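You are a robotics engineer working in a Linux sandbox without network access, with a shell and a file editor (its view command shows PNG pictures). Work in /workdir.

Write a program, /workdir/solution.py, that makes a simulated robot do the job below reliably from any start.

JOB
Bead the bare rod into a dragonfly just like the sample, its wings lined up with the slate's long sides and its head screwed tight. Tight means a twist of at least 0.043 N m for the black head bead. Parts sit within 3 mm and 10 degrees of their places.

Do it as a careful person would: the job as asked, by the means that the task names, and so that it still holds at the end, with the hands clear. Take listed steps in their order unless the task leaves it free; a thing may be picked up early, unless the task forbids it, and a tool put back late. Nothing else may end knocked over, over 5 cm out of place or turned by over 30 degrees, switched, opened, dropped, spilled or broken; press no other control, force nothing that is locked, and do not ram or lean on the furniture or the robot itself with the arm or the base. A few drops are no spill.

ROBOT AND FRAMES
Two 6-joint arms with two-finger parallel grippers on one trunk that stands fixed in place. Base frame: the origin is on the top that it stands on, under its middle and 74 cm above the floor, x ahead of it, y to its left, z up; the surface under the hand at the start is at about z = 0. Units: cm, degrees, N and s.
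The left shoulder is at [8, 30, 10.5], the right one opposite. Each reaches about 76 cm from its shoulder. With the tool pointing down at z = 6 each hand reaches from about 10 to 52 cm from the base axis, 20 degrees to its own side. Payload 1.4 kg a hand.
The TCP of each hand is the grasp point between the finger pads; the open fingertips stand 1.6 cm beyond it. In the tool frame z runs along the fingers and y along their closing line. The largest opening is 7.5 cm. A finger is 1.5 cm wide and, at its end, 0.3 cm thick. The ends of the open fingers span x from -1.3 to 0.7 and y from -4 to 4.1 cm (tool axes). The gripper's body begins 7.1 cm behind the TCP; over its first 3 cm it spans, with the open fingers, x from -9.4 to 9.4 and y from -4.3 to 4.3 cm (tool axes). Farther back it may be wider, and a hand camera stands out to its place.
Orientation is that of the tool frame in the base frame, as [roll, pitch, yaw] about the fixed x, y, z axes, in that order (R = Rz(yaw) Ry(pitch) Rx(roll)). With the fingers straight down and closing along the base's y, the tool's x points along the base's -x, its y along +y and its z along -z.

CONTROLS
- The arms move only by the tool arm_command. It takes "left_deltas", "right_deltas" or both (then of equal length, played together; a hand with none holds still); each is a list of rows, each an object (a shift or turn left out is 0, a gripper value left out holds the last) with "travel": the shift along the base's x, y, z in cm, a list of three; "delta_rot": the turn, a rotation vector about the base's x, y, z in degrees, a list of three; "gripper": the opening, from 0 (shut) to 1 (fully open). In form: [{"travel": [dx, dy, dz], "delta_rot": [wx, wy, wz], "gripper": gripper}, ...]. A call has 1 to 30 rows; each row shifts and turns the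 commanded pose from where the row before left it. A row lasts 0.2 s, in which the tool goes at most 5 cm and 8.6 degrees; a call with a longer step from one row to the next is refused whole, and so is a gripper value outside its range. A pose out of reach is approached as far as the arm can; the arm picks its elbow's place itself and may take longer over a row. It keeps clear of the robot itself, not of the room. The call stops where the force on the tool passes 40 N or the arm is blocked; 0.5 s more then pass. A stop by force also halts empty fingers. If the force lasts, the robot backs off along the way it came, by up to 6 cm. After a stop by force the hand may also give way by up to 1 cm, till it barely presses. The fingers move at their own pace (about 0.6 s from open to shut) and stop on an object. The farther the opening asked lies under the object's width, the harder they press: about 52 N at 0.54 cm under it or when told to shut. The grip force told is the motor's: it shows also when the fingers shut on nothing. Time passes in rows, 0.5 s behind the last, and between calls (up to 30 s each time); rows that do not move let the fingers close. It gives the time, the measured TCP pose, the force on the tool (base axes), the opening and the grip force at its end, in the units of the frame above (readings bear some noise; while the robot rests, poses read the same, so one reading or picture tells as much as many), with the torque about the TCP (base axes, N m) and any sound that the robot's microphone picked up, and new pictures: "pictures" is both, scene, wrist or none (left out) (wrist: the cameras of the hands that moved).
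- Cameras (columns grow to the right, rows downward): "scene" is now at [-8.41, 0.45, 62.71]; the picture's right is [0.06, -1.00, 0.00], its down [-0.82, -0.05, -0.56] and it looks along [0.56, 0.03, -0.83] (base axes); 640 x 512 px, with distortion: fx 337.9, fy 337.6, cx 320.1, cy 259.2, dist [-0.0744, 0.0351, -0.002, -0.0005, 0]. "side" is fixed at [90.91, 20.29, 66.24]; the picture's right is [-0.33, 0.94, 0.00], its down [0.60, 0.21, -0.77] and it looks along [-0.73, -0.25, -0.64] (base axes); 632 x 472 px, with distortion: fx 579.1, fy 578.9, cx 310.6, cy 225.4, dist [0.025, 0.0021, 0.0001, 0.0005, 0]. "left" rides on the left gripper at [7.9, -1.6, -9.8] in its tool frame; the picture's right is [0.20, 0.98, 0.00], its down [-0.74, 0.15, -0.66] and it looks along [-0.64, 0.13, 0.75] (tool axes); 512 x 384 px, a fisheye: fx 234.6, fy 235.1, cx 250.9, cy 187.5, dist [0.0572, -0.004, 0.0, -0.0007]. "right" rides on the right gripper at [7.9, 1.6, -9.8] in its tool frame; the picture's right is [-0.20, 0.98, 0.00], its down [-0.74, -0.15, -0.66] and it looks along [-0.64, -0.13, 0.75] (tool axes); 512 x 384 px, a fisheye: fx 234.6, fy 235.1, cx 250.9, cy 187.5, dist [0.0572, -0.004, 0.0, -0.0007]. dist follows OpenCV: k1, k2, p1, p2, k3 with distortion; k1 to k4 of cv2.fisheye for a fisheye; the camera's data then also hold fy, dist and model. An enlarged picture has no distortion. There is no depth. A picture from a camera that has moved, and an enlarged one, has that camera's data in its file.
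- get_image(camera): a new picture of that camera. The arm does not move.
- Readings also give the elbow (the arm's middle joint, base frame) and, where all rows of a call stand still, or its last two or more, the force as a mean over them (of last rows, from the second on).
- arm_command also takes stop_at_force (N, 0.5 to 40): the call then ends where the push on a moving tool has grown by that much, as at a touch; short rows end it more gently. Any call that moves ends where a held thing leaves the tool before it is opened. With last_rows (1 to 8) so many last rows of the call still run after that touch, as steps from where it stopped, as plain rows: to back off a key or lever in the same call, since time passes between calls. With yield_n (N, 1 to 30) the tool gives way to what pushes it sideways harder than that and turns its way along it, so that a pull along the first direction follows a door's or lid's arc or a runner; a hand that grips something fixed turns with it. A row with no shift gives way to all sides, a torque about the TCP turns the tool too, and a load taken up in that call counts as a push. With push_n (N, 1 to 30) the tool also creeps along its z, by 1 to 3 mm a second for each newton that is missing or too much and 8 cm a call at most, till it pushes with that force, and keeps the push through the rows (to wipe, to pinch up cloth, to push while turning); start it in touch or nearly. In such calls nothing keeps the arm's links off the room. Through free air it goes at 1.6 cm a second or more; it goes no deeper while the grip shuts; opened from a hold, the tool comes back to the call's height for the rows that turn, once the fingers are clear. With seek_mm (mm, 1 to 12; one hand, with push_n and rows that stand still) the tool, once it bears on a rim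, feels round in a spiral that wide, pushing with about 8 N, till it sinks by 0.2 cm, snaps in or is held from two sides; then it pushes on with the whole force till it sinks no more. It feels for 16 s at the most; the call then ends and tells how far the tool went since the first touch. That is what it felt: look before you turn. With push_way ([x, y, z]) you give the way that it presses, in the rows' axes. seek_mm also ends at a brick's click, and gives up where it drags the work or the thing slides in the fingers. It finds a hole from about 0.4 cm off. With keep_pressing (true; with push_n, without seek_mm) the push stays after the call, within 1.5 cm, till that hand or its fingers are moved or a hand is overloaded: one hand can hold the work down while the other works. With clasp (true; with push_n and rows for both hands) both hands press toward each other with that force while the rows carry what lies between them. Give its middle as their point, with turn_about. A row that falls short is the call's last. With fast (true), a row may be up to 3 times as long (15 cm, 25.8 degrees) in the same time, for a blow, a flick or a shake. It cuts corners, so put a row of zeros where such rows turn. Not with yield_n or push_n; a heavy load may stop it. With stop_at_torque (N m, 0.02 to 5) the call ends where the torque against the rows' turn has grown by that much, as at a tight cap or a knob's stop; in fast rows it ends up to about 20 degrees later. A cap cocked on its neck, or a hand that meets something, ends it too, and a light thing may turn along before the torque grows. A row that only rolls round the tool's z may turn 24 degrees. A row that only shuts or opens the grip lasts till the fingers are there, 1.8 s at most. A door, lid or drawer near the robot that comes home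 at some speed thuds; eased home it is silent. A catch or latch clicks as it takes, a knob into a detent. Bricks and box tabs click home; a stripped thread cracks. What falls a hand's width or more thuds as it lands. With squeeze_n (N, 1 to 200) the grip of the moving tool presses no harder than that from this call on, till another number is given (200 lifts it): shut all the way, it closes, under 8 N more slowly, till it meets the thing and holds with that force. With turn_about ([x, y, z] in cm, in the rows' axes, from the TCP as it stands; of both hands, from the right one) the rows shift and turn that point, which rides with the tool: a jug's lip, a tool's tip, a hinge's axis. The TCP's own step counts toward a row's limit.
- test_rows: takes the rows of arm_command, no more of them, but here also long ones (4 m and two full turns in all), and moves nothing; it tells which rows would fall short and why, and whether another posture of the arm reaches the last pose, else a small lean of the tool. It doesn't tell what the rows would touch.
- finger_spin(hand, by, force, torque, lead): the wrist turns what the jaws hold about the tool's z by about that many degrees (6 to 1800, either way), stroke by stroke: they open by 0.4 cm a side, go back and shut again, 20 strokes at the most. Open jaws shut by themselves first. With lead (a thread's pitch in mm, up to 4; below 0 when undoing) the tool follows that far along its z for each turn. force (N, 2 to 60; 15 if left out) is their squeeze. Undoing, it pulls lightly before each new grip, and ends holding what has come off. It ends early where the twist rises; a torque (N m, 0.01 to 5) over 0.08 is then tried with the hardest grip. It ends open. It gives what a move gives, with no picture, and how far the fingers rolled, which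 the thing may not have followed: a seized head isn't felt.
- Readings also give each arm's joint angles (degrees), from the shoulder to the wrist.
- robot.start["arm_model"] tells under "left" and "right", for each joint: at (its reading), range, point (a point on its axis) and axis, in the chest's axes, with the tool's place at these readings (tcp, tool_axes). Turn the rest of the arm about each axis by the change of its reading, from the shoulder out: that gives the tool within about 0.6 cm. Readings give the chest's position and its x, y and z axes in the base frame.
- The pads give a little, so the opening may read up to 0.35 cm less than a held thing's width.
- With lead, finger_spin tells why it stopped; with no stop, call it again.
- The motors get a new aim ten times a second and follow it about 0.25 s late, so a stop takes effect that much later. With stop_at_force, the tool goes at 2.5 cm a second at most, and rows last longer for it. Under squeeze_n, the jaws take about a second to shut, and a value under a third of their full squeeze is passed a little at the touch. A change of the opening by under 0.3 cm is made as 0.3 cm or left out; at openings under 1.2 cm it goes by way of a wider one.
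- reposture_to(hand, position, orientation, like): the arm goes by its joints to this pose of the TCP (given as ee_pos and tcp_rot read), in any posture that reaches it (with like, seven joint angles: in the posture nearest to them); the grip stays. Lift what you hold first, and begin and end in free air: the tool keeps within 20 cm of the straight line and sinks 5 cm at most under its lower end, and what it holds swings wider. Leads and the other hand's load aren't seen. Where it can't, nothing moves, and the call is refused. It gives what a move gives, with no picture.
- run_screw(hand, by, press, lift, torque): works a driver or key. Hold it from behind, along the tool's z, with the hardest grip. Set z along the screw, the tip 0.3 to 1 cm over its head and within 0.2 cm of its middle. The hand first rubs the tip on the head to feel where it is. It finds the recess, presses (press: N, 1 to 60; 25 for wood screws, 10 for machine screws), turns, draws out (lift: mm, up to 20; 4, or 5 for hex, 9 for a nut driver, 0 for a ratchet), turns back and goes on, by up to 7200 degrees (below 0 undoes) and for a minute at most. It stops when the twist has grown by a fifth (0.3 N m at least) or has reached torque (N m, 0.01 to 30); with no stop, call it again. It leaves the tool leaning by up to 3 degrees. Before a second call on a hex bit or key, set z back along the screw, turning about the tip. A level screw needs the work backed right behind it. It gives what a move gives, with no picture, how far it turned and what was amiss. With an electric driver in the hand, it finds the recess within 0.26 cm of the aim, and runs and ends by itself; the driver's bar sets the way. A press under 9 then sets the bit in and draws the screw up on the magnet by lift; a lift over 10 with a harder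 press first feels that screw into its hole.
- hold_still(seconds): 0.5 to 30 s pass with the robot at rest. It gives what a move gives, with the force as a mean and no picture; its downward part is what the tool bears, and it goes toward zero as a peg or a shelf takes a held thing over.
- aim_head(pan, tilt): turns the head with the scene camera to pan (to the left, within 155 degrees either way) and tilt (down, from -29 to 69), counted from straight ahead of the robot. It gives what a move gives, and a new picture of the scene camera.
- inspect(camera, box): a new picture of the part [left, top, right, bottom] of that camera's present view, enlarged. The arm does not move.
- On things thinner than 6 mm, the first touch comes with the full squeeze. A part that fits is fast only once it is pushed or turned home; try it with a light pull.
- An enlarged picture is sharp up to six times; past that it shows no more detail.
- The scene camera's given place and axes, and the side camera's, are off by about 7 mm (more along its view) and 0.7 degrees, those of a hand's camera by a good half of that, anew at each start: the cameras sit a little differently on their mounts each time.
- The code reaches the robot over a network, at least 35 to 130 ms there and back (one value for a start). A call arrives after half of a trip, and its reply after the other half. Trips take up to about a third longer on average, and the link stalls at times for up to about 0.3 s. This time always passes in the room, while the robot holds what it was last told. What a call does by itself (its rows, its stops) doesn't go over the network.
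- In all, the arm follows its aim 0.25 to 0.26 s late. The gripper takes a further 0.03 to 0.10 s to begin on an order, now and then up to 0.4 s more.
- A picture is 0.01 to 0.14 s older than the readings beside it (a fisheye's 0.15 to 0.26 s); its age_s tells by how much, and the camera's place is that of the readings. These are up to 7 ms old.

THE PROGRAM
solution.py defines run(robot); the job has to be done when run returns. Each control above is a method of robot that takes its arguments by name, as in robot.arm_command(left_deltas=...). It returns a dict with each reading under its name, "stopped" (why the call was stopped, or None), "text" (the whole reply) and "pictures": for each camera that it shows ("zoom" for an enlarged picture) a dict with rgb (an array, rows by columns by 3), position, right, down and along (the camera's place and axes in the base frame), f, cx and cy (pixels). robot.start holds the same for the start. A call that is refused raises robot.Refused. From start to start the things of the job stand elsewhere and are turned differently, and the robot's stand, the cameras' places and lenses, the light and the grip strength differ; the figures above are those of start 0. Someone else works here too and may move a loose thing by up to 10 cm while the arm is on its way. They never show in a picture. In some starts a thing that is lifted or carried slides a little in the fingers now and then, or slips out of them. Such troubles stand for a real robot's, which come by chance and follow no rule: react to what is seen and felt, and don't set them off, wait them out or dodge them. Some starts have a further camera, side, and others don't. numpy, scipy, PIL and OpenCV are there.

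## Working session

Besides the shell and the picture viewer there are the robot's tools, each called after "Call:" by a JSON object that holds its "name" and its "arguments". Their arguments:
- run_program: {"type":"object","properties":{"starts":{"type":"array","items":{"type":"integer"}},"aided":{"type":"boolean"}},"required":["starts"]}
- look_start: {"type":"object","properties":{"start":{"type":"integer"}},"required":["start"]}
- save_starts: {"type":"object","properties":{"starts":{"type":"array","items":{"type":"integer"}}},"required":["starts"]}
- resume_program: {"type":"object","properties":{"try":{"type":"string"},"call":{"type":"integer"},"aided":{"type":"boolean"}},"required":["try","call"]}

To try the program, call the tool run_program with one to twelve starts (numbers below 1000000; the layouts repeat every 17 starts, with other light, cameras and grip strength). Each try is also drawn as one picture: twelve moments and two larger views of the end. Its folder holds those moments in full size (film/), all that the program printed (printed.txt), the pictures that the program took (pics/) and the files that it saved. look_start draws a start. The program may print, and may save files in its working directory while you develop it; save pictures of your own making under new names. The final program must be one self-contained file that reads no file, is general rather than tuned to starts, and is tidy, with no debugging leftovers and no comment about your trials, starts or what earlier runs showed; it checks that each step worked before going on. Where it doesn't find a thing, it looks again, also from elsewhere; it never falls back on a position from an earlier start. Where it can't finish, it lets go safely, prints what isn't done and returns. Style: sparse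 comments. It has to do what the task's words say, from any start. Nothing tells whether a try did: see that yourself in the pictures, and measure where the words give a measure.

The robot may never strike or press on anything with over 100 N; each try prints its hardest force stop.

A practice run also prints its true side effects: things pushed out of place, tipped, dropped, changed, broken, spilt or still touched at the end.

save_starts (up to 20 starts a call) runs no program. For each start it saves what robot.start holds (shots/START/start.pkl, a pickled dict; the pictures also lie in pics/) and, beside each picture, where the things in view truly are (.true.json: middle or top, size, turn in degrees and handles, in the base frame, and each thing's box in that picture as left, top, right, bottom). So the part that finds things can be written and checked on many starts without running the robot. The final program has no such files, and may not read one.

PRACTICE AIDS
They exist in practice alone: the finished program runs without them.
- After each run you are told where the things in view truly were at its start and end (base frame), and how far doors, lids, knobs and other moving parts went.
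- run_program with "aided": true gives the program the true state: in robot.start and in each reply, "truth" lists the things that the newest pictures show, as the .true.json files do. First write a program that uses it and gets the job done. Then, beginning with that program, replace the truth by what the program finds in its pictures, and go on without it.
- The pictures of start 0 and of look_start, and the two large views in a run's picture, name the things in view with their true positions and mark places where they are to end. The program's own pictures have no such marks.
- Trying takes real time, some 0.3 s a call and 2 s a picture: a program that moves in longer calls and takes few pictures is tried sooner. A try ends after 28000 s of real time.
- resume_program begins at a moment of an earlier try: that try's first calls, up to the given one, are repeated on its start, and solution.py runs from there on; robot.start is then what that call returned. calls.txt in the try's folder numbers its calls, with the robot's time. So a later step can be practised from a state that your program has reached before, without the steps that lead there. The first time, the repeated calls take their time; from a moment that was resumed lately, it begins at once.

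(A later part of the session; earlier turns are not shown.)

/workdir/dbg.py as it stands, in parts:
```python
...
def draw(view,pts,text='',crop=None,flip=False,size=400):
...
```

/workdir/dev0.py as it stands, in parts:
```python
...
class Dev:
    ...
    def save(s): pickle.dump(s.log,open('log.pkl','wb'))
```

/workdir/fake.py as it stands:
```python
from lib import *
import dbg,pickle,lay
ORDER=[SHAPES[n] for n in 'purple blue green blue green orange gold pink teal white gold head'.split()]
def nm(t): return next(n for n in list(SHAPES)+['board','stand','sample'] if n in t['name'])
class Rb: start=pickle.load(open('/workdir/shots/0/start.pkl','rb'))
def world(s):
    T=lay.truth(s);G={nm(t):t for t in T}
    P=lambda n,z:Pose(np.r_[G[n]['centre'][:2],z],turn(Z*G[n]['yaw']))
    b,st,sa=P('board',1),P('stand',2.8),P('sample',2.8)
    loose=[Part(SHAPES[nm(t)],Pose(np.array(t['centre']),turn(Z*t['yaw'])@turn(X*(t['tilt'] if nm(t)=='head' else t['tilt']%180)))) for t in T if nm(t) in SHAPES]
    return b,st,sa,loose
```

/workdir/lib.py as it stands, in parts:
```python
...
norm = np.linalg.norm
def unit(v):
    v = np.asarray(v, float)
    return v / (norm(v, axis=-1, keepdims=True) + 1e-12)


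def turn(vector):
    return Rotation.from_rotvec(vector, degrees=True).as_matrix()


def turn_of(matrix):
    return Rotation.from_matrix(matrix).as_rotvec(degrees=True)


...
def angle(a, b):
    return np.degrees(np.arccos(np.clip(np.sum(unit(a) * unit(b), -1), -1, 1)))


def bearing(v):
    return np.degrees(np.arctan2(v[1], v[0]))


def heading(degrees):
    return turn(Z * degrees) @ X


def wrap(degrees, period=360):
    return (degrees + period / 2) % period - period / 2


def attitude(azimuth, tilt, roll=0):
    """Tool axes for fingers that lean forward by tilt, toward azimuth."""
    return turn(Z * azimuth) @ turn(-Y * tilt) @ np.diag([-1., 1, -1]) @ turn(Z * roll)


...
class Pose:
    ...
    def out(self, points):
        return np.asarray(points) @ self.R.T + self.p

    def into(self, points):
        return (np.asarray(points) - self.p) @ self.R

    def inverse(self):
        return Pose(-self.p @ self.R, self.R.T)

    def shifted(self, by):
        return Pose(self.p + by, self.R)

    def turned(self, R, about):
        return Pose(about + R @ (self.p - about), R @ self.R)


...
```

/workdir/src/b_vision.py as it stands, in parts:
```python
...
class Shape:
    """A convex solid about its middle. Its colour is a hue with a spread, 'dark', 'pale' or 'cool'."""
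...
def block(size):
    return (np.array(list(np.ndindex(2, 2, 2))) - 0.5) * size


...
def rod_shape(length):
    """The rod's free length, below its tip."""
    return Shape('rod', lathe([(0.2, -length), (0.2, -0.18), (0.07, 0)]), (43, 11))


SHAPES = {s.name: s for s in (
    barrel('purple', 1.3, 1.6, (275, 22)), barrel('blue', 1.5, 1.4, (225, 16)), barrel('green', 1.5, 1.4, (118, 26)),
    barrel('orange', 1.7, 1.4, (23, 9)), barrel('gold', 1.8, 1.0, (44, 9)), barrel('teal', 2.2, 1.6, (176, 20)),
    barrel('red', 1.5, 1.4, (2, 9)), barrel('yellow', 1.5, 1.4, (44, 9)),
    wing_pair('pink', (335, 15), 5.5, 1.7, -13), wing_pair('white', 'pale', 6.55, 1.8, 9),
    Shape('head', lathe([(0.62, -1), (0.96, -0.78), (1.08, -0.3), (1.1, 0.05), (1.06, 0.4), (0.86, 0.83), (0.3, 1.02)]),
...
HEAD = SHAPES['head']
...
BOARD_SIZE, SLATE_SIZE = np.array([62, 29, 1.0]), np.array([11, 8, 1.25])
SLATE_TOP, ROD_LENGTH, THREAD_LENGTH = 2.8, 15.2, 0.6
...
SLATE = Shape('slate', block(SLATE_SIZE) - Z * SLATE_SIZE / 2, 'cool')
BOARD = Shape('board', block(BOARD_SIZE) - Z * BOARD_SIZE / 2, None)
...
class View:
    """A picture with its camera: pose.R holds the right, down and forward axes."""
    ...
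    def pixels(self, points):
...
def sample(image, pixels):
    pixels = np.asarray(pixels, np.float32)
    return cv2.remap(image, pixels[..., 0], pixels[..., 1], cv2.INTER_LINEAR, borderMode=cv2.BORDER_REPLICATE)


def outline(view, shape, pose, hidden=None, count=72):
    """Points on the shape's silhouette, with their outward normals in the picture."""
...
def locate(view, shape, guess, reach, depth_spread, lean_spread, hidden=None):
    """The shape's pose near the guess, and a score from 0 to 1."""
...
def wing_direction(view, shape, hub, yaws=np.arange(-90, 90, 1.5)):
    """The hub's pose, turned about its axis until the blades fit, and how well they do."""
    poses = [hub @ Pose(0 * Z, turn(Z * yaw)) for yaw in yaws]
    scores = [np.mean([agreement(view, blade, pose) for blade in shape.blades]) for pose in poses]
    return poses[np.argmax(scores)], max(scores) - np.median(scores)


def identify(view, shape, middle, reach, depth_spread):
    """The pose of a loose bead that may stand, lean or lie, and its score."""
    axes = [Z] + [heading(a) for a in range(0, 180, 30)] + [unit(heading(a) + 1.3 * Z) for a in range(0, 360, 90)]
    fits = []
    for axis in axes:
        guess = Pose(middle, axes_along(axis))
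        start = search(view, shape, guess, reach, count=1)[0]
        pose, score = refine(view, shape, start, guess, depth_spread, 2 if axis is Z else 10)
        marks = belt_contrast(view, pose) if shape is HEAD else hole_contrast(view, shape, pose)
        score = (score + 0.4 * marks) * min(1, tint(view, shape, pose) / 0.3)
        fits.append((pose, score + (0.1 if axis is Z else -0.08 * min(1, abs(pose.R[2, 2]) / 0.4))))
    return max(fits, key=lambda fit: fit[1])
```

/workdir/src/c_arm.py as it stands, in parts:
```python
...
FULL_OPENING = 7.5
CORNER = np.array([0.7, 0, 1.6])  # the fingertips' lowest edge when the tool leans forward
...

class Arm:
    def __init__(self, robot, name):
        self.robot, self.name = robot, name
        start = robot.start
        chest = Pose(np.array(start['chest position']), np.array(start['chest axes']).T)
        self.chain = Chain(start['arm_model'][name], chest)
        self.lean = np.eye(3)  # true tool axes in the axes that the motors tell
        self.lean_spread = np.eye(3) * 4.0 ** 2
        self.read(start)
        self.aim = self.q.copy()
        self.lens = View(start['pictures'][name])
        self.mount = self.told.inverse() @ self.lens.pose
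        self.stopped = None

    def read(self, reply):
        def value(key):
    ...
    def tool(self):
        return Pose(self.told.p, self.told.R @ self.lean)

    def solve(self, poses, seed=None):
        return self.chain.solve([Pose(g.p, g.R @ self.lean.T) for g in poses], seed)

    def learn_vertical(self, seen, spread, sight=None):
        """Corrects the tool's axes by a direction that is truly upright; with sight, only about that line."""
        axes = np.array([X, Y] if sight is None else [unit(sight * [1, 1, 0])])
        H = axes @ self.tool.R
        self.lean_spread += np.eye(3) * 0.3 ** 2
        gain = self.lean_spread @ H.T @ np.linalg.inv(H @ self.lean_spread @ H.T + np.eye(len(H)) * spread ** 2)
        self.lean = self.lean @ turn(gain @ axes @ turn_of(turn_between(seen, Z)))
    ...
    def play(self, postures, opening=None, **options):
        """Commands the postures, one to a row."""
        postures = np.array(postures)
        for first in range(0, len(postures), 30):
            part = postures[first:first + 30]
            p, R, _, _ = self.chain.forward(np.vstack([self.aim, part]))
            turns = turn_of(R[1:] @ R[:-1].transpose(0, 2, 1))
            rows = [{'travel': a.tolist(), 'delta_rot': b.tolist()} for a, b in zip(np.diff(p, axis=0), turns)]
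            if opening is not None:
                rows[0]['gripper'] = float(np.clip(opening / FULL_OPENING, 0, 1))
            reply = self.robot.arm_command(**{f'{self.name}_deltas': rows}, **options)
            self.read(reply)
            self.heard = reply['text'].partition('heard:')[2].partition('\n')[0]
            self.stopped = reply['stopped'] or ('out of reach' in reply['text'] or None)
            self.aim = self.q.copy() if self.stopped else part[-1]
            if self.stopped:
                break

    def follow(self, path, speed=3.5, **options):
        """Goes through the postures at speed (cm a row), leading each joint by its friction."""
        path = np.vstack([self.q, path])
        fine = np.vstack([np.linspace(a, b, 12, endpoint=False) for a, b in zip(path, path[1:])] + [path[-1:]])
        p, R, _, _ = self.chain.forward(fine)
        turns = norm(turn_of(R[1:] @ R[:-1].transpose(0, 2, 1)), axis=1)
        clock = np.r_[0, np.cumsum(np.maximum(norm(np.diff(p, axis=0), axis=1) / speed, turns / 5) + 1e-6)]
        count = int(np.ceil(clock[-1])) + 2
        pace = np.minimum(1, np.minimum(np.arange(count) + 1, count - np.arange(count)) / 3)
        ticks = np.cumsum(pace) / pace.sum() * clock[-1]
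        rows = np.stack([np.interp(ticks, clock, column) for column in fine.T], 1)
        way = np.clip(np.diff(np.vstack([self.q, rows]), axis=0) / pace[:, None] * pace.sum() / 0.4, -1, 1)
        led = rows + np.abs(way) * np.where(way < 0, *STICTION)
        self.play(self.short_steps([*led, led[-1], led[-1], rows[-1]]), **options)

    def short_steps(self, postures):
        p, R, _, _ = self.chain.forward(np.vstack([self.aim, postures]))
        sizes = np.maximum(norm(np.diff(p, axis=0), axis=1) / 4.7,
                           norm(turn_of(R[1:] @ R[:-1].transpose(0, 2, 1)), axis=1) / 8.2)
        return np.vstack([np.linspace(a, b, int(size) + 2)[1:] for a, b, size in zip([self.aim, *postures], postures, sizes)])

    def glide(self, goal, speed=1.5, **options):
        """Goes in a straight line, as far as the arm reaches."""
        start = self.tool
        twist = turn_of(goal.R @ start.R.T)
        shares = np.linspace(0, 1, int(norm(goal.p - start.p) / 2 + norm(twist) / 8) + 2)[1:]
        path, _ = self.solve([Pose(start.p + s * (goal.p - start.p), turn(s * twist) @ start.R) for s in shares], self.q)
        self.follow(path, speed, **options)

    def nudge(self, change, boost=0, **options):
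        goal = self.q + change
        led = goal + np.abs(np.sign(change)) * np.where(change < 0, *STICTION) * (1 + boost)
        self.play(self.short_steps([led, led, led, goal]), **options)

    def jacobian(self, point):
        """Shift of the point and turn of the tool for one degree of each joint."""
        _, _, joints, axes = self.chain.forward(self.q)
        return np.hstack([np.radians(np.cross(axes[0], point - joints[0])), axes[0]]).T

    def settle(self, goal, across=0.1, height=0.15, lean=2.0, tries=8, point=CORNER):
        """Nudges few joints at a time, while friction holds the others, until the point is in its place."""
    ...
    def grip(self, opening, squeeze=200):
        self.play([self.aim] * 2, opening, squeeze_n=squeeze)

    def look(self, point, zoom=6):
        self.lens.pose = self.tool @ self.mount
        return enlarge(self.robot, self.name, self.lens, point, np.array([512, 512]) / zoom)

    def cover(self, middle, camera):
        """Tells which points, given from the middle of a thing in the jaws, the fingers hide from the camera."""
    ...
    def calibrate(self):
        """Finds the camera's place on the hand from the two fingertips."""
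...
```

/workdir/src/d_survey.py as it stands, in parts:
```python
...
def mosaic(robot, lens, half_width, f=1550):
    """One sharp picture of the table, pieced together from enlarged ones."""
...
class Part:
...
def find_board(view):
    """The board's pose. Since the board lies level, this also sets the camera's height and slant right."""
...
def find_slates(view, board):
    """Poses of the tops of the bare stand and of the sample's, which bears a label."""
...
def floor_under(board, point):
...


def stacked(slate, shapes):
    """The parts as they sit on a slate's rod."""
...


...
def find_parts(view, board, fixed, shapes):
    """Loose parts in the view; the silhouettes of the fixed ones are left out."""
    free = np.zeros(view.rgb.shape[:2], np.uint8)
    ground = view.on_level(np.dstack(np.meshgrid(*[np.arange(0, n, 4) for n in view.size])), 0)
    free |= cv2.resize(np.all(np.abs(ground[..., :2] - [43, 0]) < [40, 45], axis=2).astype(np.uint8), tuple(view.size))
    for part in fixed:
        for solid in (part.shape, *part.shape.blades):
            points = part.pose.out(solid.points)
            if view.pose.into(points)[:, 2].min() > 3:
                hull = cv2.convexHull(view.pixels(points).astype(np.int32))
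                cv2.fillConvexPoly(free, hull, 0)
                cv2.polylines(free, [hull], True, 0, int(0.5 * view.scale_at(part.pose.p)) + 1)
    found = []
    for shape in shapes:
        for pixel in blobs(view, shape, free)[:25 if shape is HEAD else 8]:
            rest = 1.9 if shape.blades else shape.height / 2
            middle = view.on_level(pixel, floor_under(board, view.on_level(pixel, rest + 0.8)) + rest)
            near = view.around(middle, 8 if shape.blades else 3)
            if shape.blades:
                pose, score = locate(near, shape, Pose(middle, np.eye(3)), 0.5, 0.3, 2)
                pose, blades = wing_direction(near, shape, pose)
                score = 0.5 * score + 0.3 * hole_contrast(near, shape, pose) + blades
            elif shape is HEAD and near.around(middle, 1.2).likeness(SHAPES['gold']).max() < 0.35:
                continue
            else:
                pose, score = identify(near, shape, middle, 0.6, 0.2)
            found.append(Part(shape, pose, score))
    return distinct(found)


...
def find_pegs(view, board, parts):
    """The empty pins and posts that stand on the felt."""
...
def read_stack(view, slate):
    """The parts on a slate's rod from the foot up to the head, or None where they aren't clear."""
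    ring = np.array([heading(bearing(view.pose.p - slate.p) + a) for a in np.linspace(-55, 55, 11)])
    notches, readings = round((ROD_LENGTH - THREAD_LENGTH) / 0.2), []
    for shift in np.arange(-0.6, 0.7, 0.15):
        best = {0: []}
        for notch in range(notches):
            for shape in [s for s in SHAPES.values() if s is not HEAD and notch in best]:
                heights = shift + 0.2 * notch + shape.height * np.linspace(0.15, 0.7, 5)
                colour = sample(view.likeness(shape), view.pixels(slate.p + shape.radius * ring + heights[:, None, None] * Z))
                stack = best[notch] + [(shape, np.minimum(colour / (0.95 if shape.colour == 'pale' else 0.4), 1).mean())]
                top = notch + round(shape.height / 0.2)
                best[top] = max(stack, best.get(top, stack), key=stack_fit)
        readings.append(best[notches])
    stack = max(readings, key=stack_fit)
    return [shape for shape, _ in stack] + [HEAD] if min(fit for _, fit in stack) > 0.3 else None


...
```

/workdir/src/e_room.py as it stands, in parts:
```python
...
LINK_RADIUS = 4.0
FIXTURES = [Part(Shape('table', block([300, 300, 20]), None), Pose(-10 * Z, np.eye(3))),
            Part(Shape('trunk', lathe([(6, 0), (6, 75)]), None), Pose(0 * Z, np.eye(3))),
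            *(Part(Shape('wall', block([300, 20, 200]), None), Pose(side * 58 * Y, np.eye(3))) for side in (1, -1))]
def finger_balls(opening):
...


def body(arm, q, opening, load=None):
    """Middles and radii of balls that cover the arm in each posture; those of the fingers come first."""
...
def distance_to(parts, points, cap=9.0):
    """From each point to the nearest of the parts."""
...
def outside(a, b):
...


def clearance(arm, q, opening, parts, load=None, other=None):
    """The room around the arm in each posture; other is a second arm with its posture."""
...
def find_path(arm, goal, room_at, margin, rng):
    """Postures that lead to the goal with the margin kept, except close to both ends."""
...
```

```bash
cd /workdir && sed -i 's/np.arange(-0.6, 0.7, 0.15)/np.arange(-0.3, 1, 0.15)/' src/d_survey.py && python - <<'E'
s=open('src/c_arm.py').read()
s=s.replace('''class Arm:
''','''class Setback(Exception):
    """A step didn't work; it takes a fresh look before going on."""


class Arm:
''')
s=s.replace('''        self.stopped = None

''','''        self.load = None  # the part in the jaws, posed in the tool's frame
        self.rod_offset = np.zeros(3)  # from where the head camera sees the rod to where this hand does

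''')
s=s.replace('''            self.heard = reply['text'].partition('heard:')[2].partition('\\n')[0]
            self.stopped = reply['stopped'] or ('out of reach' in reply['text'] or None)
            self.aim = self.q.copy() if self.stopped else part[-1]
            if self.stopped:
                break
''','''            stopped = reply['stopped'] or 'out of reach' * ('out of reach' in reply['text'])
            self.aim = self.q.copy() if stopped else part[-1]
            if 'torque grew' in stopped:
                return False
            if stopped:
                raise Setback(f'the {self.name} arm was held up: {stopped}')
        return True
''').replace('"""Commands the postures, one to a row."""','"""Commands the postures, one to a row. False where a torque stop ended it."""')
s=s.replace("        self.play(self.short_steps([*led,","        return self.play(self.short_steps([*led,")
s=s.replace('''    def solve(self, poses, seed=None):
        return self.chain.solve([Pose(g.p, g.R @ self.lean.T) for g in poses], seed)
''','''    def solve(self, poses, seed=None):
        return self.chain.solve([Pose(g.p, g.R @ self.lean.T) for g in poses], seed)

    def bearing_of(self, point):
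        return bearing(point - self.chain.base)

    def distance_of(self, point):
        return norm((point - self.chain.base)[..., :2], axis=-1)
''')
open('src/c_arm.py','w').write(s)
E
cat > src/f_bench.py <<'E'
# ---------------------------------------------------------------- both arms at the table


def full_name(shape):
    return 'black head bead' if shape is HEAD else f'{shape.name} {"wings" if shape.blades else "bead"}'


class Bench:
    """Knows where things are, and moves the arms among them."""

    def __init__(self, robot):
        self.robot, self.rng = robot, np.random.default_rng(0)
        self.arms = [Arm(robot, 'left'), Arm(robot, 'right')]
        self.lens = self.board = self.stand = self.sample = None
        self.order, self.done, self.parts, self.pegs = [], 0, [], []
        self.drift = np.zeros(3)

    def other(self, arm):
        return self.arms[arm is self.arms[0]]

    def tip(self, arm):
        return self.stand.p + Z * ROD_LENGTH + arm.rod_offset

    def floors(self):
        return [TABLE, Part(BOARD, self.board)]

    def stands(self, count=None):
        """Both slates with their rods, and what is on them once count parts are threaded."""
        things = stacked(self.sample, self.order or [SHAPES['white']] * 14)
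        things += stacked(self.stand, self.order[:self.done if count is None else count])
        for slate in (self.stand, self.sample):
            things += [Part(SLATE, slate), Part(rod_shape(ROD_LENGTH), slate.shifted(Z * ROD_LENGTH))]
        return things

    def things(self, but=None, count=None):
        return FIXTURES + self.stands(count) + self.pegs + [part for part in self.parts if part is not but]

    def travel(self, arm, goal, opening=None, make_way=True):
        other, things = self.other(arm), self.floors() + self.things()

        def room_at(q):
            return clearance(arm, q, max(arm.width, opening or 0), things, arm.load, (other, other.q))

        blocked = make_way and clearance(arm, goal, arm.width, [], arm.load, (other, other.q))[0] < 2.5
        for margin in () if blocked else (3, 2) if make_way else (3, 2, 1):
            path = find_path(arm, goal, room_at, margin, self.rng)
            if path is not None:
                arm.follow(path, 2.5 if arm.load else 3.5, opening=opening)
                return
        if not make_way:
            raise Setback(f'the {arm.name} arm has no free way')
        self.park(other)
        self.travel(arm, goal, opening, make_way=False)

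    def park(self, arm):
        side = np.sign(arm.chain.base[1])
        goal = arm.chain.solve([Pose(arm.chain.base + [16, 3 * side, 18], attitude(10 * side, 50))])[0][0]
        if self.stand is None:
            arm.follow([goal])
        elif np.abs(goal - arm.q).max() > 4:
            self.travel(arm, goal, make_way=False)

    def survey(self):
        """Finds everything anew with the head camera."""
        for arm in sorted(self.arms, key=lambda a: -a.tool.p[2]):
            self.park(arm)
        for pan, tilt in ((0, 56), (14, 52), (-14, 60)):
            lens = View(self.robot.aim_head(pan=pan, tilt=tilt)['pictures']['scene'])
            lens.pose = lens.pose.shifted(self.drift)
            view = mosaic(self.robot, lens, 31)
            board = find_board(view)
            slates = find_slates(view, board) if board else []
            if len(slates) == 2:
                break
        else:
            raise Setback('the board with its two slates was not found')
        lens.pose = view.pose
        self.lens, self.board, (self.stand, self.sample) = lens, board, slates
        self.order = self.order or read_stack(view, self.sample) or self.read_sample_by_hand()
        self.parts = find_parts(view, board, self.stands(), SHAPES.values())
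        self.pegs = find_pegs(view, board, self.parts)

    def move_to_see(self, point, skip=0):
        """Brings a hand's camera to a free place that faces the point, and gives that arm."""
        options = []
        for arm in self.arms:
            ways = [(arm.bearing_of(point) + swing, tilt, distance)
                    for swing in (0, -25, 25) for tilt in (15, 25, 5) for distance in (22, 28)]
            poses = [Pose(point, attitude(way, tilt)) @ Pose(distance * unit([0.2, 0, -1]), np.eye(3)) for way, tilt, distance in ways]
            q, ok = arm.solve([pose.shifted(-pose.R @ arm.mount.p) for pose in poses])
            ok &= clearance(arm, q, FULL_OPENING, self.floors() + self.things()) > 2.5
            options += [(k + abs(arm.distance_of(point) - 45), arm, q[k]) for k in np.flatnonzero(ok)]
        if len(options) <= skip:
            return None
        _, arm, goal = sorted(options, key=lambda option: option[0])[skip]
        self.travel(arm, goal, FULL_OPENING)
        return arm

    def read_sample_by_hand(self):
        middle = self.sample.p + Z * ROD_LENGTH / 3
        for skip in (0, 6, 12):
            arm = self.move_to_see(middle, skip)
            if arm:
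                view = arm.look(middle, 1.6)
                slate, _ = locate(view, SLATE, self.sample, 2.5, 1, 3)
                view.pose = self.sample @ slate.inverse() @ view.pose
                order = read_stack(view, self.sample)
                if order:
                    return order
        raise Setback('the sample could not be read')

    def search_by_hand(self, shape):
        """Looks where the head camera doesn't see: behind the stands first, then all over the table."""
        spots = [slate.p * [1, 1, 0] + k * unit((slate.p - self.lens.pose.p) * [1, 1, 0])
                 for k in (13, 7) for slate in (self.sample, self.stand)]
        spots += [np.array([x, y, 0.]) for x in (30, 48, 66, 14) for y in (-36, -18, 0, 18, 36)]
        for spot in spots:
            arm = self.move_to_see(spot)
            if arm:
                found = find_parts(arm.look(spot, 2), self.board, self.stands(), rivals(shape))
                found = [part for part in found if part.shape is shape and part.score > 0.55
                         and distance_to(self.things(), part.pose.p) > 0.3]
                if found:
                    self.parts += found[:1]
                    return
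        raise Setback(f'no {full_name(shape)} was found')
E
cat > src/g_grasp.py <<'E'
# ---------------------------------------------------------------- picking parts up and setting them down

GRIP_POINT = np.array([0.2, 0, 1.2])
TILTS = (-32, -22, -10, 0, 12, 22, 28, 35, 40, 44, 47, 50)
WORKING_TILT = 35
SQUEEZE = 12


@dataclass
class Grasp:
    cost: float
    arm: Arm
    part: Part
    pose: Pose
    opening: float
    hover: np.ndarray


def hover_over(arm, pose):
    return pose.shifted(3.5 * Z - 1.5 * heading(arm.bearing_of(pose.p)))


def lowest_point(part):
    return min(part.pose.out(solid.points)[:, 2].min() for solid in (part.shape, *part.shape.blades))


def lowest_finger(pose, opening):
    balls = finger_balls(opening)
    return np.min(pose.out(balls[:, :3])[:, 2] - balls[:, 3])


def way_up(shape, R):
    """A part's axes in the tool's frame; a plain bead may as well count as upside down."""
    if shape is HEAD or shape.blades or R[:, 2] @ attitude(0, 10)[2] > 0:
        return R
    return R * [1, -1, -1]


def handling_cost(arm, shape, R, slate):
    """How awkward a part is that has these axes in the tool's frame. Under 6 it can be threaded as it is."""
    x, y, z = up = way_up(shape, R)[:, 2]
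    tilt, askew = np.degrees(np.arctan2(-x, -z)), np.degrees(np.arcsin(min(1, abs(y))))
    if askew < 10 and 24 < tilt < (47 if shape is HEAD else 58):
        swing = abs(wrap(bearing(slate.R[:, 0]) - arm.bearing_of(slate.p), 180)) if shape.blades else 0
        return ((tilt - WORKING_TILT) / 13) ** 2 + min(2.5, (swing / 35) ** 2)
    return 7 + min(angle(up, attitude(0, t)[2]) for t in (-30, -10, 10, 30, 48)) / 8


def plan_grasps(bench, arm, part, attitudes, count):
    shape, axis, plans = part.shape, part.pose.R[:, 2], []
    bottom = part.pose.out(shape.points)[:, 2].min()
    for R in attitudes:
        askew, slope = abs(angle(R[:, 1], axis) - 90), abs(angle(R[:, 1], Z) - 90)
        askew = min(askew, 90 - askew if shape.height > shape.radius else 90)
        if askew > slope + 21 or (shape.blades and abs(R[:, 1] @ part.pose.R[:, 0]) > 0.2):
            continue
        cost = slope / 4 + askew / 5 + (wrap(bearing(-R[:, 0] + R[:, 2]) - arm.bearing_of(part.pose.p)) / 50) ** 2
        cost += handling_cost(arm, shape, R.T @ part.pose.R, bench.stand)
        for spare, extra in ((1.7, 0), (0.8, 1.5)) if slope < 5 else ((1.0, 0),):
            pose, opening = Pose(part.pose.p - R @ GRIP_POINT, R), 2 * shape.radius + spare
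            rise = bottom + (0.28 if slope < 5 else 0.05) - lowest_finger(pose, opening)
            plans.append((cost + extra, pose.shifted(Z * max(0, rise)), opening))
    if not plans:
        return []
    costs, poses, openings = map(np.array, zip(*plans))
    q, ok = arm.solve([*poses, *(hover_over(arm, pose) for pose in poses)])
    q, floors, things, grasps = q.reshape(2, -1, 6), bench.floors(), bench.things(part, count), []
    for opening in set(openings[ok.reshape(2, -1).all(0)]):
        chosen = np.flatnonzero(ok.reshape(2, -1).all(0) & (openings == opening))
        middles, radii = body(arm, q[:, chosen].reshape(-1, 6), opening)
        to_floor, to_things = ((distance_to(some, middles) - radii).reshape(2, len(chosen), -1).min(0) for some in (floors, things))
        lever = norm(middles[0] - poses[chosen[0]].out(CORNER), axis=1)
        spare = np.minimum(to_things / np.interp(lever, [1, 20], [0.25, 1.3]),
                           np.where((lever < 4) & (to_floor > -0.05), 9, to_floor / 0.7)).min(1)
        slack = np.minimum(q[0, chosen] - arm.chain.low, arm.chain.high - q[0, chosen]).min(1)
        total = costs[chosen] + 4 * np.maximum(0, 2 - spare) ** 2 + 0.1 * np.maximum(0, 8 - slack) ** 2
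        grasps += [Grasp(cost, arm, part, poses[k], opening, q[1, k]) for cost, k, s in zip(total, chosen, spare) if s > -0.3]
    return grasps


def choose_grasp(bench, part, whim=0.0, count=None):
    """The easiest grasp; one with the jaws aslant only where no level one reaches."""
    line = bearing(part.pose.R[:, 0 if part.shape.blades else 2])
    grasps = []
    for arm in bench.arms:
        ways = [way for way in line + np.arange(0, 360, 10) if abs(wrap(way - arm.bearing_of(part.pose.p))) < 110]
        grasps += plan_grasps(bench, arm, part, [attitude(way, tilt) for way in ways for tilt in TILTS], count)
    for arm in bench.arms:
        if 60 < arm.distance_of(part.pose.p) < 78 and all(grasp.cost > 9 for grasp in grasps):
            rolled = [attitude(arm.bearing_of(part.pose.p) + swing, tilt, side * roll) for swing in range(-30, 31, 10)
                      for tilt in range(47, 70, 3) for roll in range(10, 61, 10) for side in (1, -1)]
            grasps += plan_grasps(bench, arm, part, rolled, count)
    return min(grasps, key=lambda grasp: grasp.cost + whim * bench.rng.normal(), default=None)


def examine(arm, part):
    """The part's pose as the hovering hand sees it."""
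    shape = part.shape
    view = arm.look(part.pose.p, 3)
    pose, score = locate(view, shape, part.pose, 2.5, 1.2, 5)
    if score > 0.15:
        close = arm.look(pose.p)
        if shape.blades:
            pose, score = locate(close, shape, Pose(pose.p, part.pose.R), 0.5, 1, 5)
            pose, _ = wing_direction(view, shape, pose, np.arange(-40, 41.))
        else:
            fits = {rival: identify(close, rival, pose.p, 0.5, 1, 5) for rival in rivals(shape)}
            pose, score = fits[shape]
            score *= score > max(fit[1] for fit in fits.values()) - 0.1
    if score < 0.3:
        raise Setback(f'the {full_name(shape)} is not where it was')
    return pose


def close_in(arm, shape, thing, wanted):
    """Brings the jaws round a thing, to the tool pose wanted about its middle. Gives its pose as last seen."""
    for height in (0.8, 0, 0):
        goal = wanted.shifted(thing.p + Z * height)
        if norm(goal.p - arm.tool.p) > 1.3:
            arm.glide(goal)
        arm.settle(goal, 0.2 if height else 0.15, 0.3 if height else 0.12, 3, 5)
        view = arm.look(thing.p)
        seen, score = locate(view, shape, thing, 0.8, 0.3, 3, arm.cover(arm.tool.into(thing.p), view.pose.p))
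        if score > 0.25:
            thing = Pose(seen.p, thing.R)
        miss = wanted.shifted(thing.p).out(CORNER) - arm.tool.out(CORNER)
        if not height and norm(miss[:2]) < 0.3 and abs(miss[2]) < 0.17:
            break
    return thing


def pick(bench, grasp):
    """Takes the part. False where a close look shows it lying otherwise than thought."""
    arm, part, shape = grasp.arm, grasp.part, grasp.part.shape
    bench.travel(arm, grasp.hover, grasp.opening)
    thing = examine(arm, part)
    if not (shape is HEAD or shape.blades) and thing.R[:, 2] @ part.pose.R[:, 2] < 0:
        thing = Pose(thing.p, thing.R * [1, -1, -1])
    if max(angle(thing.R.T, part.pose.R.T)[[0, 2] if shape.blades else [2]]) > 20:
        part.pose = Pose(part.pose.p, thing.R)
        if not shape.blades:
            part.pose = part.pose.shifted(Z * (floor_under(bench.board, part.pose.p) - lowest_point(part)))
        return False
    if not shape.blades and max(angle(part.pose.R[:, 2], Z), angle(thing.R[:, 2], Z)) < 9:
        local = arm.tool.inverse() @ thing
        arm.learn_vertical(thing.R[:, 2], 2)
        thing = arm.tool @ local
    wanted = grasp.pose.shifted(-part.pose.p)
    if shape.blades:
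        wanted = wanted.turned(turn(Z * wrap(bearing(thing.R[:, 0]) - bearing(part.pose.R[:, 0]))), 0 * Z)
    thing = close_in(arm, shape, thing, wanted)
    held = arm.tool.inverse() @ thing
    arm.grip(0, SQUEEZE)
    bench.parts.remove(part)
    arm.load = Part(shape, Pose(held.p * [1, 0, 1], way_up(shape, held.R)))
    arm.glide(arm.tool.shifted(Z * 1.5), 0.7)
    arm.glide(hover_over(arm, arm.tool))
    look_at_load(arm, 10)
    return True


def look_at_load(arm, lean_spread):
    shape = arm.load.shape
    if arm.width < 0.6:
        arm.load = None
        raise Setback(f'the {full_name(shape)} is not in the fingers')
    guess = arm.tool @ arm.load.pose
    view = arm.look(guess.p)
    seen, score = locate(view, shape, guess, 0.8, 0.3, lean_spread, arm.cover(arm.load.pose.p, view.pose.p))
    if score > 0.25:
        arm.load.pose = arm.tool.inverse() @ seen


def free_spots(bench, arm, shape):
    spots = np.dstack(np.meshgrid(np.arange(14, 60, 2.), np.arange(-30, 31, 2.), 0)).reshape(-1, 3)
    spots[:, 2] = floor_under(bench.board, spots)
    room = np.minimum(distance_to(bench.things(), spots + Z),
                      np.abs(outside(*(np.abs(bench.board.into(spots)) - BOARD_SIZE / 2).T[:2])))
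    wanted = 7 if shape.blades else 4.5
    cost = 3 * np.maximum(0, wanted - room) + np.abs(arm.distance_of(spots) - 33) / 5 + np.abs(spots[:, 1]) / 15
    return spots[np.argsort(cost + bench.rng.random(len(cost)))[:8]]


def set_down(bench, arm):
    """Puts the load on a free spot near by, as upright as the hand can turn it."""
    load, plans = arm.load, []
    for rank, spot in enumerate(free_spots(bench, arm, load.shape)):
        for swing in range(-90, 91, 30):
            for tilt in TILTS:
                R = attitude(arm.bearing_of(spot) + swing, tilt)
                pose = Pose(spot - R @ load.pose.p, R)
                low = min(lowest_point(Part(load.shape, pose @ load.pose)), lowest_finger(pose, arm.width))
                cost = angle(R @ load.pose.R[:, 2], Z) / 4 + (swing / 50) ** 2 + rank / 5
                plans.append((cost, pose.shifted(Z * (spot[2] - low))))
    costs, poses = zip(*plans)
    q, ok = arm.solve([*poses, *(pose.shifted(3 * Z) for pose in poses)])
    ok &= (clearance(arm, q, 4, bench.things(), load) > 1.5) & (clearance(arm, q, 4, bench.floors()) > -0.01)
    costs = np.where(ok.reshape(2, -1).all(0), costs, np.inf)
    best = costs.argmin()
    if not np.isfinite(costs[best]):
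        raise Setback(f'there is no free spot for the {full_name(load.shape)}')
    bench.travel(arm, q[len(poses) + best])
    look_at_load(arm, 10)
    arm.glide(poses[best].shifted(0.7 * Z), 0.8)
    touch_down(arm, 2)
    bench.parts.append(Part(load.shape, poses[best] @ load.pose))
    let_go(arm)


def touch_down(arm, depth):
    """Lowers the hand by the shoulder, in small steps, until something bears it."""
    top, boost = arm.tool.p[2], 0
    while top - arm.tool.p[2] < depth and boost < 0.5:
        before = arm.tool.p[2]
        arm.sink(0.4, boost)
        boost += 0.3 * (before - arm.tool.p[2] < 0.15)
    return boost > 0.5


def let_go(arm):
    arm.load = None
    arm.grip(arm.width + 1.6, SQUEEZE)
    arm.glide(arm.tool.shifted(3.5 * Z))
E
cat > src/h_thread.py <<'E'
# ---------------------------------------------------------------- threading


def watch(bench, arm):
    """Brings the arm's camera to the rod's side, and finds the tip with it."""
    tip = bench.stand.p + Z * ROD_LENGTH
    outward = -np.sign(arm.chain.base[1])
    poses = [Pose(tip - distance * heading(way) + 2.5 * Z, attitude(way, tilt))
             for way in arm.bearing_of(tip) + outward * np.array([20, 10, 30, 0, -12])
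             for distance in (14, 12, 17) for tilt in (45, 52, 60, 70)]
    q, ok = arm.solve(poses)
    room = np.where(ok, clearance(arm, q, FULL_OPENING, bench.floors() + bench.things()), -9)
    if room.max() < 1.5:
        raise Setback(f'the {arm.name} hand has no place to watch the rod from')
    best = np.minimum(room, 3).argmax()
    if norm(arm.tool.p - poses[best].p) > 3.5 or arm.width < 7:
        bench.travel(arm, q[best], FULL_OPENING)
    find_tip(bench, arm)


def free_rod(bench):
    return rod_shape(min(3.5, ROD_LENGTH - sum(shape.height for shape in bench.order[:bench.done])))


def find_tip(bench, arm):
    """Where little of the rod is bare, the top bead leads to it."""
    rod, tip, reach = free_rod(bench), bench.tip(arm), 3
    view = arm.look(tip - Z, 3)
    beads = [part for part in stacked(bench.stand.shifted(arm.rod_offset), bench.order[:bench.done]) if not part.shape.blades]
    if rod.height < 3:
        bead = max(beads[-2:], key=lambda part: part.shape.radius)
        seen, score = locate(view, bead.shape, bead.pose, reach, 0.7, 3)
        tip, reach = tip + seen.p - bead.pose.p, 0.3
    else:
        seen, score = locate(view, rod, Pose(tip, np.eye(3)), reach, 0.3, 4)
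        tip = seen.p
    if score < 0.25:
        raise Setback('the rod is not where it was')
    arm.rod_offset += tip - bench.tip(arm)


def mouth_of(load):
    return load.pose.out([0, 0, -load.shape.height / 2])


def over_rod(bench, arm, yaw, gap):
    """The tool's pose that holds the load upright, turned to yaw, that far over the tip."""
    return Pose(bench.tip(arm) + Z * (gap + arm.load.shape.height / 2), turn(Z * yaw)) @ arm.load.pose.inverse()


def choose_yaw(bench, arm):
    shape, other, yaws = arm.load.shape, bench.other(arm), np.arange(0, 360, 3.)
    poses = [over_rod(bench, arm, yaw, 2.5) for yaw in yaws]
    q, ok = arm.solve(poses)
    swings = wrap(np.array([bearing(pose.R[:, 2]) for pose in poses]) - arm.bearing_of(bench.stand.p))
    costs = np.abs(swings - (20 if shape is HEAD else 0)) / 10
    if shape.blades:
        costs += np.abs(wrap(yaws - bearing(bench.stand.R[:, 0]), 180))
    room = np.minimum(clearance(arm, q, 4, bench.things()), clearance(arm, q, 4, [], arm.load, (other, other.q)) - 1)
    slack = np.minimum(q - arm.chain.low, arm.chain.high - q).min(1)
    costs += 20 * np.maximum(0, 2 - room) + 3 * np.maximum(0, 2 - slack) + 1000 * ~ok
    best = costs.argmin()
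    return (yaws[best], q[best]) if ok[best] and room[best] > 0.8 else None


def measure_gap(bench, arm):
    """From the rod's tip to the mouth of the load, as both hands' cameras see it."""
    load, rod, rows, offsets = arm.load, free_rod(bench), [], []
    for seer in (arm, bench.other(arm)):
        guess = (arm.tool @ load.pose).shifted(seer.rod_offset - arm.rod_offset)
        view = seer.look((bench.tip(seer) + guess.p) / 2, 5)
        tip, rod_score = locate(view, rod, Pose(bench.tip(seer), np.eye(3)), min(1, rod.height / 1.5), 0.3, 4)
        guess = guess.shifted(tip.p - bench.tip(seer)) if seer is not arm else guess
        seen, score = locate(view, load.shape, guess, 0.6 if seer is arm else 1.3, 0.3, 4, arm.cover(load.pose.p, view.pose.p))
        if min(score, rod_score) < 0.2:
            return None
        sight = unit(tip.p - view.pose.p)
        mouth = mouth_of(Part(load.shape, seen)) - view.pose.p
        rows.append(np.eye(3) - np.outer(sight, sight))
        offsets.append(rows[-1] @ mouth)
        if seer is arm:
            load.pose = arm.tool.inverse() @ seen
        else:
            seer.rod_offset += tip.p - bench.tip(seer)
    gap = np.linalg.lstsq(np.vstack(rows), np.concatenate(offsets), rcond=None)[0]
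    arm.rod_offset += arm.tool.out(mouth_of(load)) - gap - bench.tip(arm)
    return gap


def thread(bench, arm, yaw, posture):
    """Sets the load on the rod's tip."""
    shape = arm.load.shape
    bench.travel(arm, posture)
    look_at_load(arm, 6)
    find_tip(bench, arm)
    arm.glide(over_rod(bench, arm, yaw, 1.3))
    R = arm.tool.R
    for attempt in range(12):
        gap = measure_gap(bench, arm)
        if gap is None:
            look_at_load(arm, 10)
            find_tip(bench, bench.other(arm))
            find_tip(bench, arm)
        elif norm(gap[:2]) < 0.09 + 0.005 * attempt and gap[2] < 0.65:
            arm.sink(gap[2] + (0.3 if shape is HEAD else 0.75))
            return
        if angle(R @ arm.load.pose.R[:, 2], Z) > 5:
            R = over_rod(bench, arm, yaw, 0).R
        mouth = mouth_of(arm.load)
        arm.settle(Pose(bench.tip(arm) + Z * (1.2 if gap is None else 0.4) - R @ mouth, R), 0.06, 0.17, 2.5, 6, mouth)
    raise Setback(f'the {full_name(shape)} could not be lined up with the rod')


def is_threaded(bench, arm):
    """Whether the arm's camera shows the next part in its place on the rod."""
    part = stacked(bench.stand.shifted(arm.rod_offset), bench.order)[bench.done]
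    seen, score = locate(arm.look(part.pose.p, 5), part.shape, part.pose, 1.2, 0.5, 3)
    return score > 0.25 and abs(seen.p[2] - part.pose.p[2]) < 0.8
E
cat > src/j_run.py <<'E'
# ---------------------------------------------------------------- the job


def fetch(bench, shape, whim):
    """Picks such a part up, and gives the arm that holds it."""
    if not any(part.shape is shape for part in bench.parts):
        bench.search_by_hand(shape)
    for _ in range(4):
        parts = sorted((part for part in bench.parts if part.shape is shape), key=lambda part: -part.score)
        grasps = [choose_grasp(bench, part, whim) for part in parts[:bench.order[bench.done:].count(shape)]]
        if not any(grasps):
            raise Setback(f'the {full_name(shape)} is out of reach')
        grasp = max(filter(None, grasps), key=lambda g: g.cost)
        if pick(bench, grasp):
            return grasp.arm
    raise Setback(f'it is not clear how the {full_name(shape)} lies')


def add_part(bench, whim):
    shape = bench.order[bench.done]
    for _ in range(5):
        arm = fetch(bench, shape, whim)
        watcher = bench.other(arm)
        if handling_cost(arm, shape, arm.load.pose.R, bench.stand) < 6:
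            watch(bench, watcher)
            choice = choose_yaw(bench, arm)
            if choice:
                break
        set_down(bench, arm)
    else:
        raise Setback(f'the {full_name(shape)} could not be stood up')
    thread(bench, arm, *choice)
    if shape is HEAD:
        screw_on(bench, arm)
    else:
        let_go(arm)
        if not is_threaded(bench, watcher):
            raise Setback(f'the {full_name(shape)} did not go on the rod')
    bench.done += 1


def agree_on_rod(bench):
    """Shifts the head camera's findings to where both hands see the rod."""
    for arm in bench.arms:
        watch(bench, arm)
    shift = np.mean([arm.rod_offset for arm in bench.arms], 0) * [1, 1, 0]
    bench.drift += shift
    bench.board, bench.stand, bench.sample = (pose.shifted(shift) for pose in (bench.board, bench.stand, bench.sample))
    for thing in (bench.lens, *bench.parts, *bench.pegs):
        thing.pose = thing.pose.shifted(shift)
    for arm in bench.arms:
        arm.rod_offset -= shift


def free_hands(bench):
    for arm in bench.arms:
        if arm.load and arm.width > 0.6:
            set_down(bench, arm)
        arm.load = None


def run(robot):
    bench = Bench(robot)
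    for arm in bench.arms:
        arm.calibrate()
    failures = []
    while len(failures) < 4 and failures.count(bench.done) < 3:
        try:
            free_hands(bench)
            bench.survey()
            if not bench.drift.any():
                agree_on_rod(bench)
            while bench.done < len(bench.order):
                add_part(bench, 0.5 * failures.count(bench.done))
            break
        except Setback as setback:
            print(f'Setback: {setback}.')
            failures.append(bench.done)
    for arm in bench.arms:
        bench.park(arm)
E
python - <<'E'
s=open('src/c_arm.py').read()
s=s.replace('''    def jacobian(self, point):''','''    def sink(self, depth, boost=0):
        """Lowers the hand by the shoulder alone, which keeps it from straying sideways."""
        self.nudge(np.eye(6)[1] * -depth / self.jacobian(self.tool.p)[2, 1], boost)

    def jacobian(self, point):''').replace("def nudge(self, change, boost=0, **options):","def nudge(self, change, boost):").replace("self.play(self.short_steps([led, led, led, goal]), **options)","self.play(self.short_steps([led, led, led, goal]))")
open('src/c_arm.py','w').write(s)
s=open('src/e_room.py').read()
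s=s.replace('''FIXTURES = [Part(Shape('table', block([300, 300, 20]), None), Pose(-10 * Z, np.eye(3))),
            Part(''','''TABLE = Part(Shape('table', block([300, 300, 20]), None), Pose(-10 * Z, np.eye(3)))
FIXTURES = [Part(''')
open('src/e_room.py','w').write(s)
s=open('src/b_vision.py').read()
s=s.replace("def identify(view, shape, middle, reach, depth_spread):","def rivals(shape):\n    return [other for other in SHAPES.values() if other.colour == shape.colour]\n\n\ndef identify(view, shape, middle, reach, depth_spread, lean_spread):").replace("2 if axis is Z else 10)","lean_spread if axis is Z else 10)")
open('src/b_vision.py','w').write(s)
s=open('src/d_survey.py').read()
s=s.replace("identify(near, shape, middle, 0.6, 0.2)","identify(near, shape, middle, 0.6, 0.2, 2)")
open('src/d_survey.py','w').write(s)
E
cat > exp/trace.py <<'E'
import sys,os,pickle,time,functools
sys.path.insert(0,'/workdir')
import dbg
from PIL import Image
os.makedirs('dbg',exist_ok=True)
_n=[0];_T=[0,0];_log=open('log.txt','w',buffering=1);_truth={};_B=[None]
def log(*a): print(f'{_T[0]:.0f}#{_T[1]}',*a,file=_log)
def _fmt(x):
    if isinstance(x,Arm):return x.name[0].upper()
    if isinstance(x,Shape):return x.name
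    if isinstance(x,Pose):return f'{x.p}z{x.R[:,2]}x{bearing(x.R[:,0]):.0f}'
    if isinstance(x,Part):return f'{x.shape.name}{_fmt(x.pose)}s{x.score:.2f}'
    if isinstance(x,Grasp):return f'G({x.cost:.1f} {x.arm.name[0]} {x.part.shape.name} az{bearing(x.pose.R[:,1])-90:.0f} t{np.degrees(np.arctan2(-x.pose.R[2,0],-x.pose.R[2,2])):.0f} sl{90-angle(x.pose.R[:,1],Z):.0f} w{x.opening:.1f})'
    if isinstance(x,(Bench,View)):return ''
    if isinstance(x,float):return f'{x:.2f}'
    if isinstance(x,(tuple,list)):return ' '.join(map(_fmt,x))
    return str(x)
def _trace(name,after=None):
    f=globals().get(name)
    if not f:return
    def g(*a,**k):
        try:r=f(*a,**k)
        except Setback as e: log(name,_fmt(a),'!!',e);raise
        log(name,_fmt(a),'->',_fmt(r),after(*a) if after else '');return r
    globals()[name]=g
def _pic(name):
    f=globals()[name]
    def g(view,shape,guess,*a):
        pose,score=f(view,shape,guess,*a)
        if getattr(view,'call',None):
            _n[0]+=1;hidden=a[3] if len(a)>3 else None;gp=getattr(guess,'p',guess)
            im=dbg.draw(view,[view.pixels(outline(view,shape,pose,hidden)[0]),view.pixels(gp)],f'#{view.call} {sys._getframe(1).f_code.co_name} {shape.name} {score:.2f} d{norm(pose.p-view.pose.p):.1f}\n{pose.p-gp} {pose.R[:,2]}',flip=view.pose.R[2,1]>0,size=400)
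            Image.fromarray(im).save(f'dbg/{view.call:04d}_{_n[0]:03d}_{shape.name}.jpg',quality=88)
            pickle.dump((name,view.call,(view.pose.p,view.pose.R),shape.name,shape.height,(gp,getattr(guess,'R',None)),a[:3],getattr(hidden,'args',None),(pose.p,pose.R),score,sys._getframe(1).f_code.co_name),open('fits.pkl','ab'))
        return pose,score
    globals()[name]=g
_pic('locate');_pic('identify')
_enl=enlarge
def enlarge(*a):
    v=_enl(*a);v.call=_T[1];return v
_cov=Arm.cover
def _cover(self,m,c):
    h=_cov(self,m,c);h.args=(self.tool.p,self.tool.R,self.width,m,c);return h
Arm.cover=_cover
def _true(*names): return 'TRUE '+' | '.join(f"{t['name'].split()[0]} {t['centre']} y{t['yaw']} t{t['tilt']}" for t in _truth.get('t',[]) if any(n in t['name'] for n in names)) if _truth else ''
for _f in 'choose_grasp set_down touch_down choose_yaw'.split():_trace(_f)
_trace('examine',lambda a,p:_true(p.shape.name))
_trace('close_in',lambda a,s,t,w:f'corner {a.tool.out(CORNER)} lean {turn_of(a.lean)}')
_trace('look_at_load',lambda a,s:f'{_fmt(a.load)} w{a.width}')
_trace('find_tip',lambda b,a:a.rod_offset)
_trace('measure_gap',lambda b,a:f'ax{(a.tool@a.load.pose).R[:2,2]} '+_true(a.load.shape.name,'stand'))
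_trace('is_threaded',lambda b,a:_true(b.order[b.done].name,'stand'))
_sv=Bench.survey
def _survey(self):
    _B[0]=self;_sv(self);log('survey',_fmt(self.stand),[s.name[:2] for s in self.order],' '.join(f'{p.shape.name}{p.pose.p.round(1)}t{angle(p.pose.R[:,2],Z):.0f}s{p.score:.1f}' for p in self.parts))
Bench.survey=_survey
class _Robot:
    def __init__(s,r):s.r=r;s.start=r.start;s.Refused=r.Refused
    def __getattr__(s,n):
        def f(**k):
            r=getattr(s.r,n)(**k);_T[1]+=1;_T[0]=r.get('time_s',_T[0])
            if r.get('truth') and r.get('pictures'):_truth['t']=r['truth']
            if 'heard:' in r['text']:log('HEARD',r['text'].partition('heard:')[2].partition('\n')[0][:80])
            if r.get('stopped'):log('STOP',r['stopped'][:120])
            return r
        return f
_run=run
def run(robot):
    _run(_Robot(robot));log('end');print('time',_T,'done',_B[0].done)
E
cat > exp/nohead.py <<'E'
def screw_on(bench,arm):
    for a in bench.arms:a.robot=None
    r,bench.robot=bench.robot,None
    class P(pickle.Pickler):
        def persistent_id(s,o):
            if isinstance(o,type) and globals().get(o.__name__) is o and o.__name__ in('Bench','Arm','Pose','Part','Chain','View','Shape'):return o.__name__
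            if isinstance(o,Shape) and SHAPES.get(o.name) is o:return 'SHAPES["%s"]'%o.name
    P(open('bench.pkl','wb')).dump((bench,arm));log('SAVED');bench.robot=r
    for a in bench.arms:a.robot=r
    let_go(arm)
E
python build.py exp/trace.py exp/nohead.py
cat > t10.py <<'E'
from fake import *
import time,sys
B=Bench(Rb)
for s in map(int,sys.argv[1:]):
    B.board,B.stand,B.sample,B.parts=world(s);B.order=ORDER;t0=time.time();line=f'{s}:'
    for p in B.parts:
        if p.shape not in ORDER:continue
        x=choose_grasp(B,p,0,ORDER.index(p.shape))
        line+=f' {p.shape.name[:2]}'+(f'{x.cost:.0f}{x.arm.name[0]}' if x else 'NONE')
        if x and x.cost>5: line+=f'({p.pose.p[:2]} az{bearing(x.pose.R[:,1])-90-x.arm.bearing_of(p.pose.p):.0f} t{np.degrees(np.arctan2(-x.pose.R[2,0],-x.pose.R[2,2])):.0f} sl{90-angle(x.pose.R[:,1],Z):.0f} w{x.opening:.1f})'
    print(line,f'{time.time()-t0:.0f}s')
E
(python t10.py 0 1 2 3 4 5 6 7 8 > v/a.txt 2>&1 & python t10.py 9 10 11 12 13 14 15 16 > v/b.txt 2>&1; wait); cat v/a.txt v/b.txt
```

```text
0: pu0r bl0l gr0l bl0l gr0r or0l go0l pi2l te0l wh2l go1r he0l 6s
1: pu0l bl3r gr0l bl1l gr0r or0r go0r pi2l te0r wh2l go0l he0r 5s
2: pu0l bl0r gr0l bl0r gr0r or0r go0r pi1l te0l wh2l go34l([71.3  4.5] az55 t49 sl-32 w2.8) he0r 6s
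3: pu0l bl0l gr0l bl0l gr0r or0r go0r pi3l te0l wh2l go0l he0r 5s
4: pu0l bl0l gr0r bl1l gr1r or0l go0r pi3r te0r wh2l go0r he0r 5s
5: pu7l([ 35.7 -14.5] az-34 t47 sl0 w3.0) bl0r gr1r bl0r gr0l or0r go0l pi3r te0r wh1r go0l he0r 5s
6: pu0l bl0r gr0r bl0r gr0r or0r go0l pi1l te0r wh1l go0r heNONE 7s
7: pu0r bl0l gr0l bl0l gr0r or0l go0l pi3l te2l wh2l go0r he5l([66.6  7.6] az20 t44 sl0 w3.9) 5s
8: pu0l bl0l gr0r bl0l gr0r or0r go0l pi3l te0r wh2l go0l he0r 5s
9: pu0l bl0l gr0l bl1r gr0r or0r go1l pi1l te4l wh2l go0l he0r 6s
10: pu0r bl0l gr10r([ 18.7 -12.1] az-316 t44 sl0 w3.2) bl0l gr8l([67.6  8. ] az10 t44 sl0 w3.2) or0r go0l pi2l te0r wh2l go0l he20r([ 45.2 -11.1] az1 t47 sl0 w3.9) 5s
11: pu0l bl0l gr0r bl0r gr11r([ 41.8 -13.4] az-294 t44 sl0 w3.2) or0r go0l pi3l te0r wh1l go0r he19r([ 64.2 -10.1] az1 t44 sl0 w3.9) 5s
12: pu1l bl0l gr0r bl0r gr0l or0r go0r pi2l te0l wh1l go0r he0r 6s
13: pu3r bl10l([42.7 23.8] az-50 t44 sl0 w3.2) gr0l bl0r gr0l or0r go0r pi2l te0r wh2l go0r he0r 4s
14: pu0r bl0r gr0l bl0r gr5l([67.8  4.1] az3 t47 sl0 w3.2) or0l go0l pi4l te0l wh2l go0l he0r 5s
15: pu0l bl0l gr0l bl0l gr1r or0l go11l([36.6 21.9] az-76 t44 sl0 w3.5) pi21l([18.8 21.3] az25 t28 sl0 w3.2) te0r wh2l go1l he0r 6s
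16: pu0r bl0l gr0l bl0l gr0r or0l go0l pi1l te0l wh1l go15r([69.1 -1.7] az16 t53 sl-8 w2.8) he0r 6s
```

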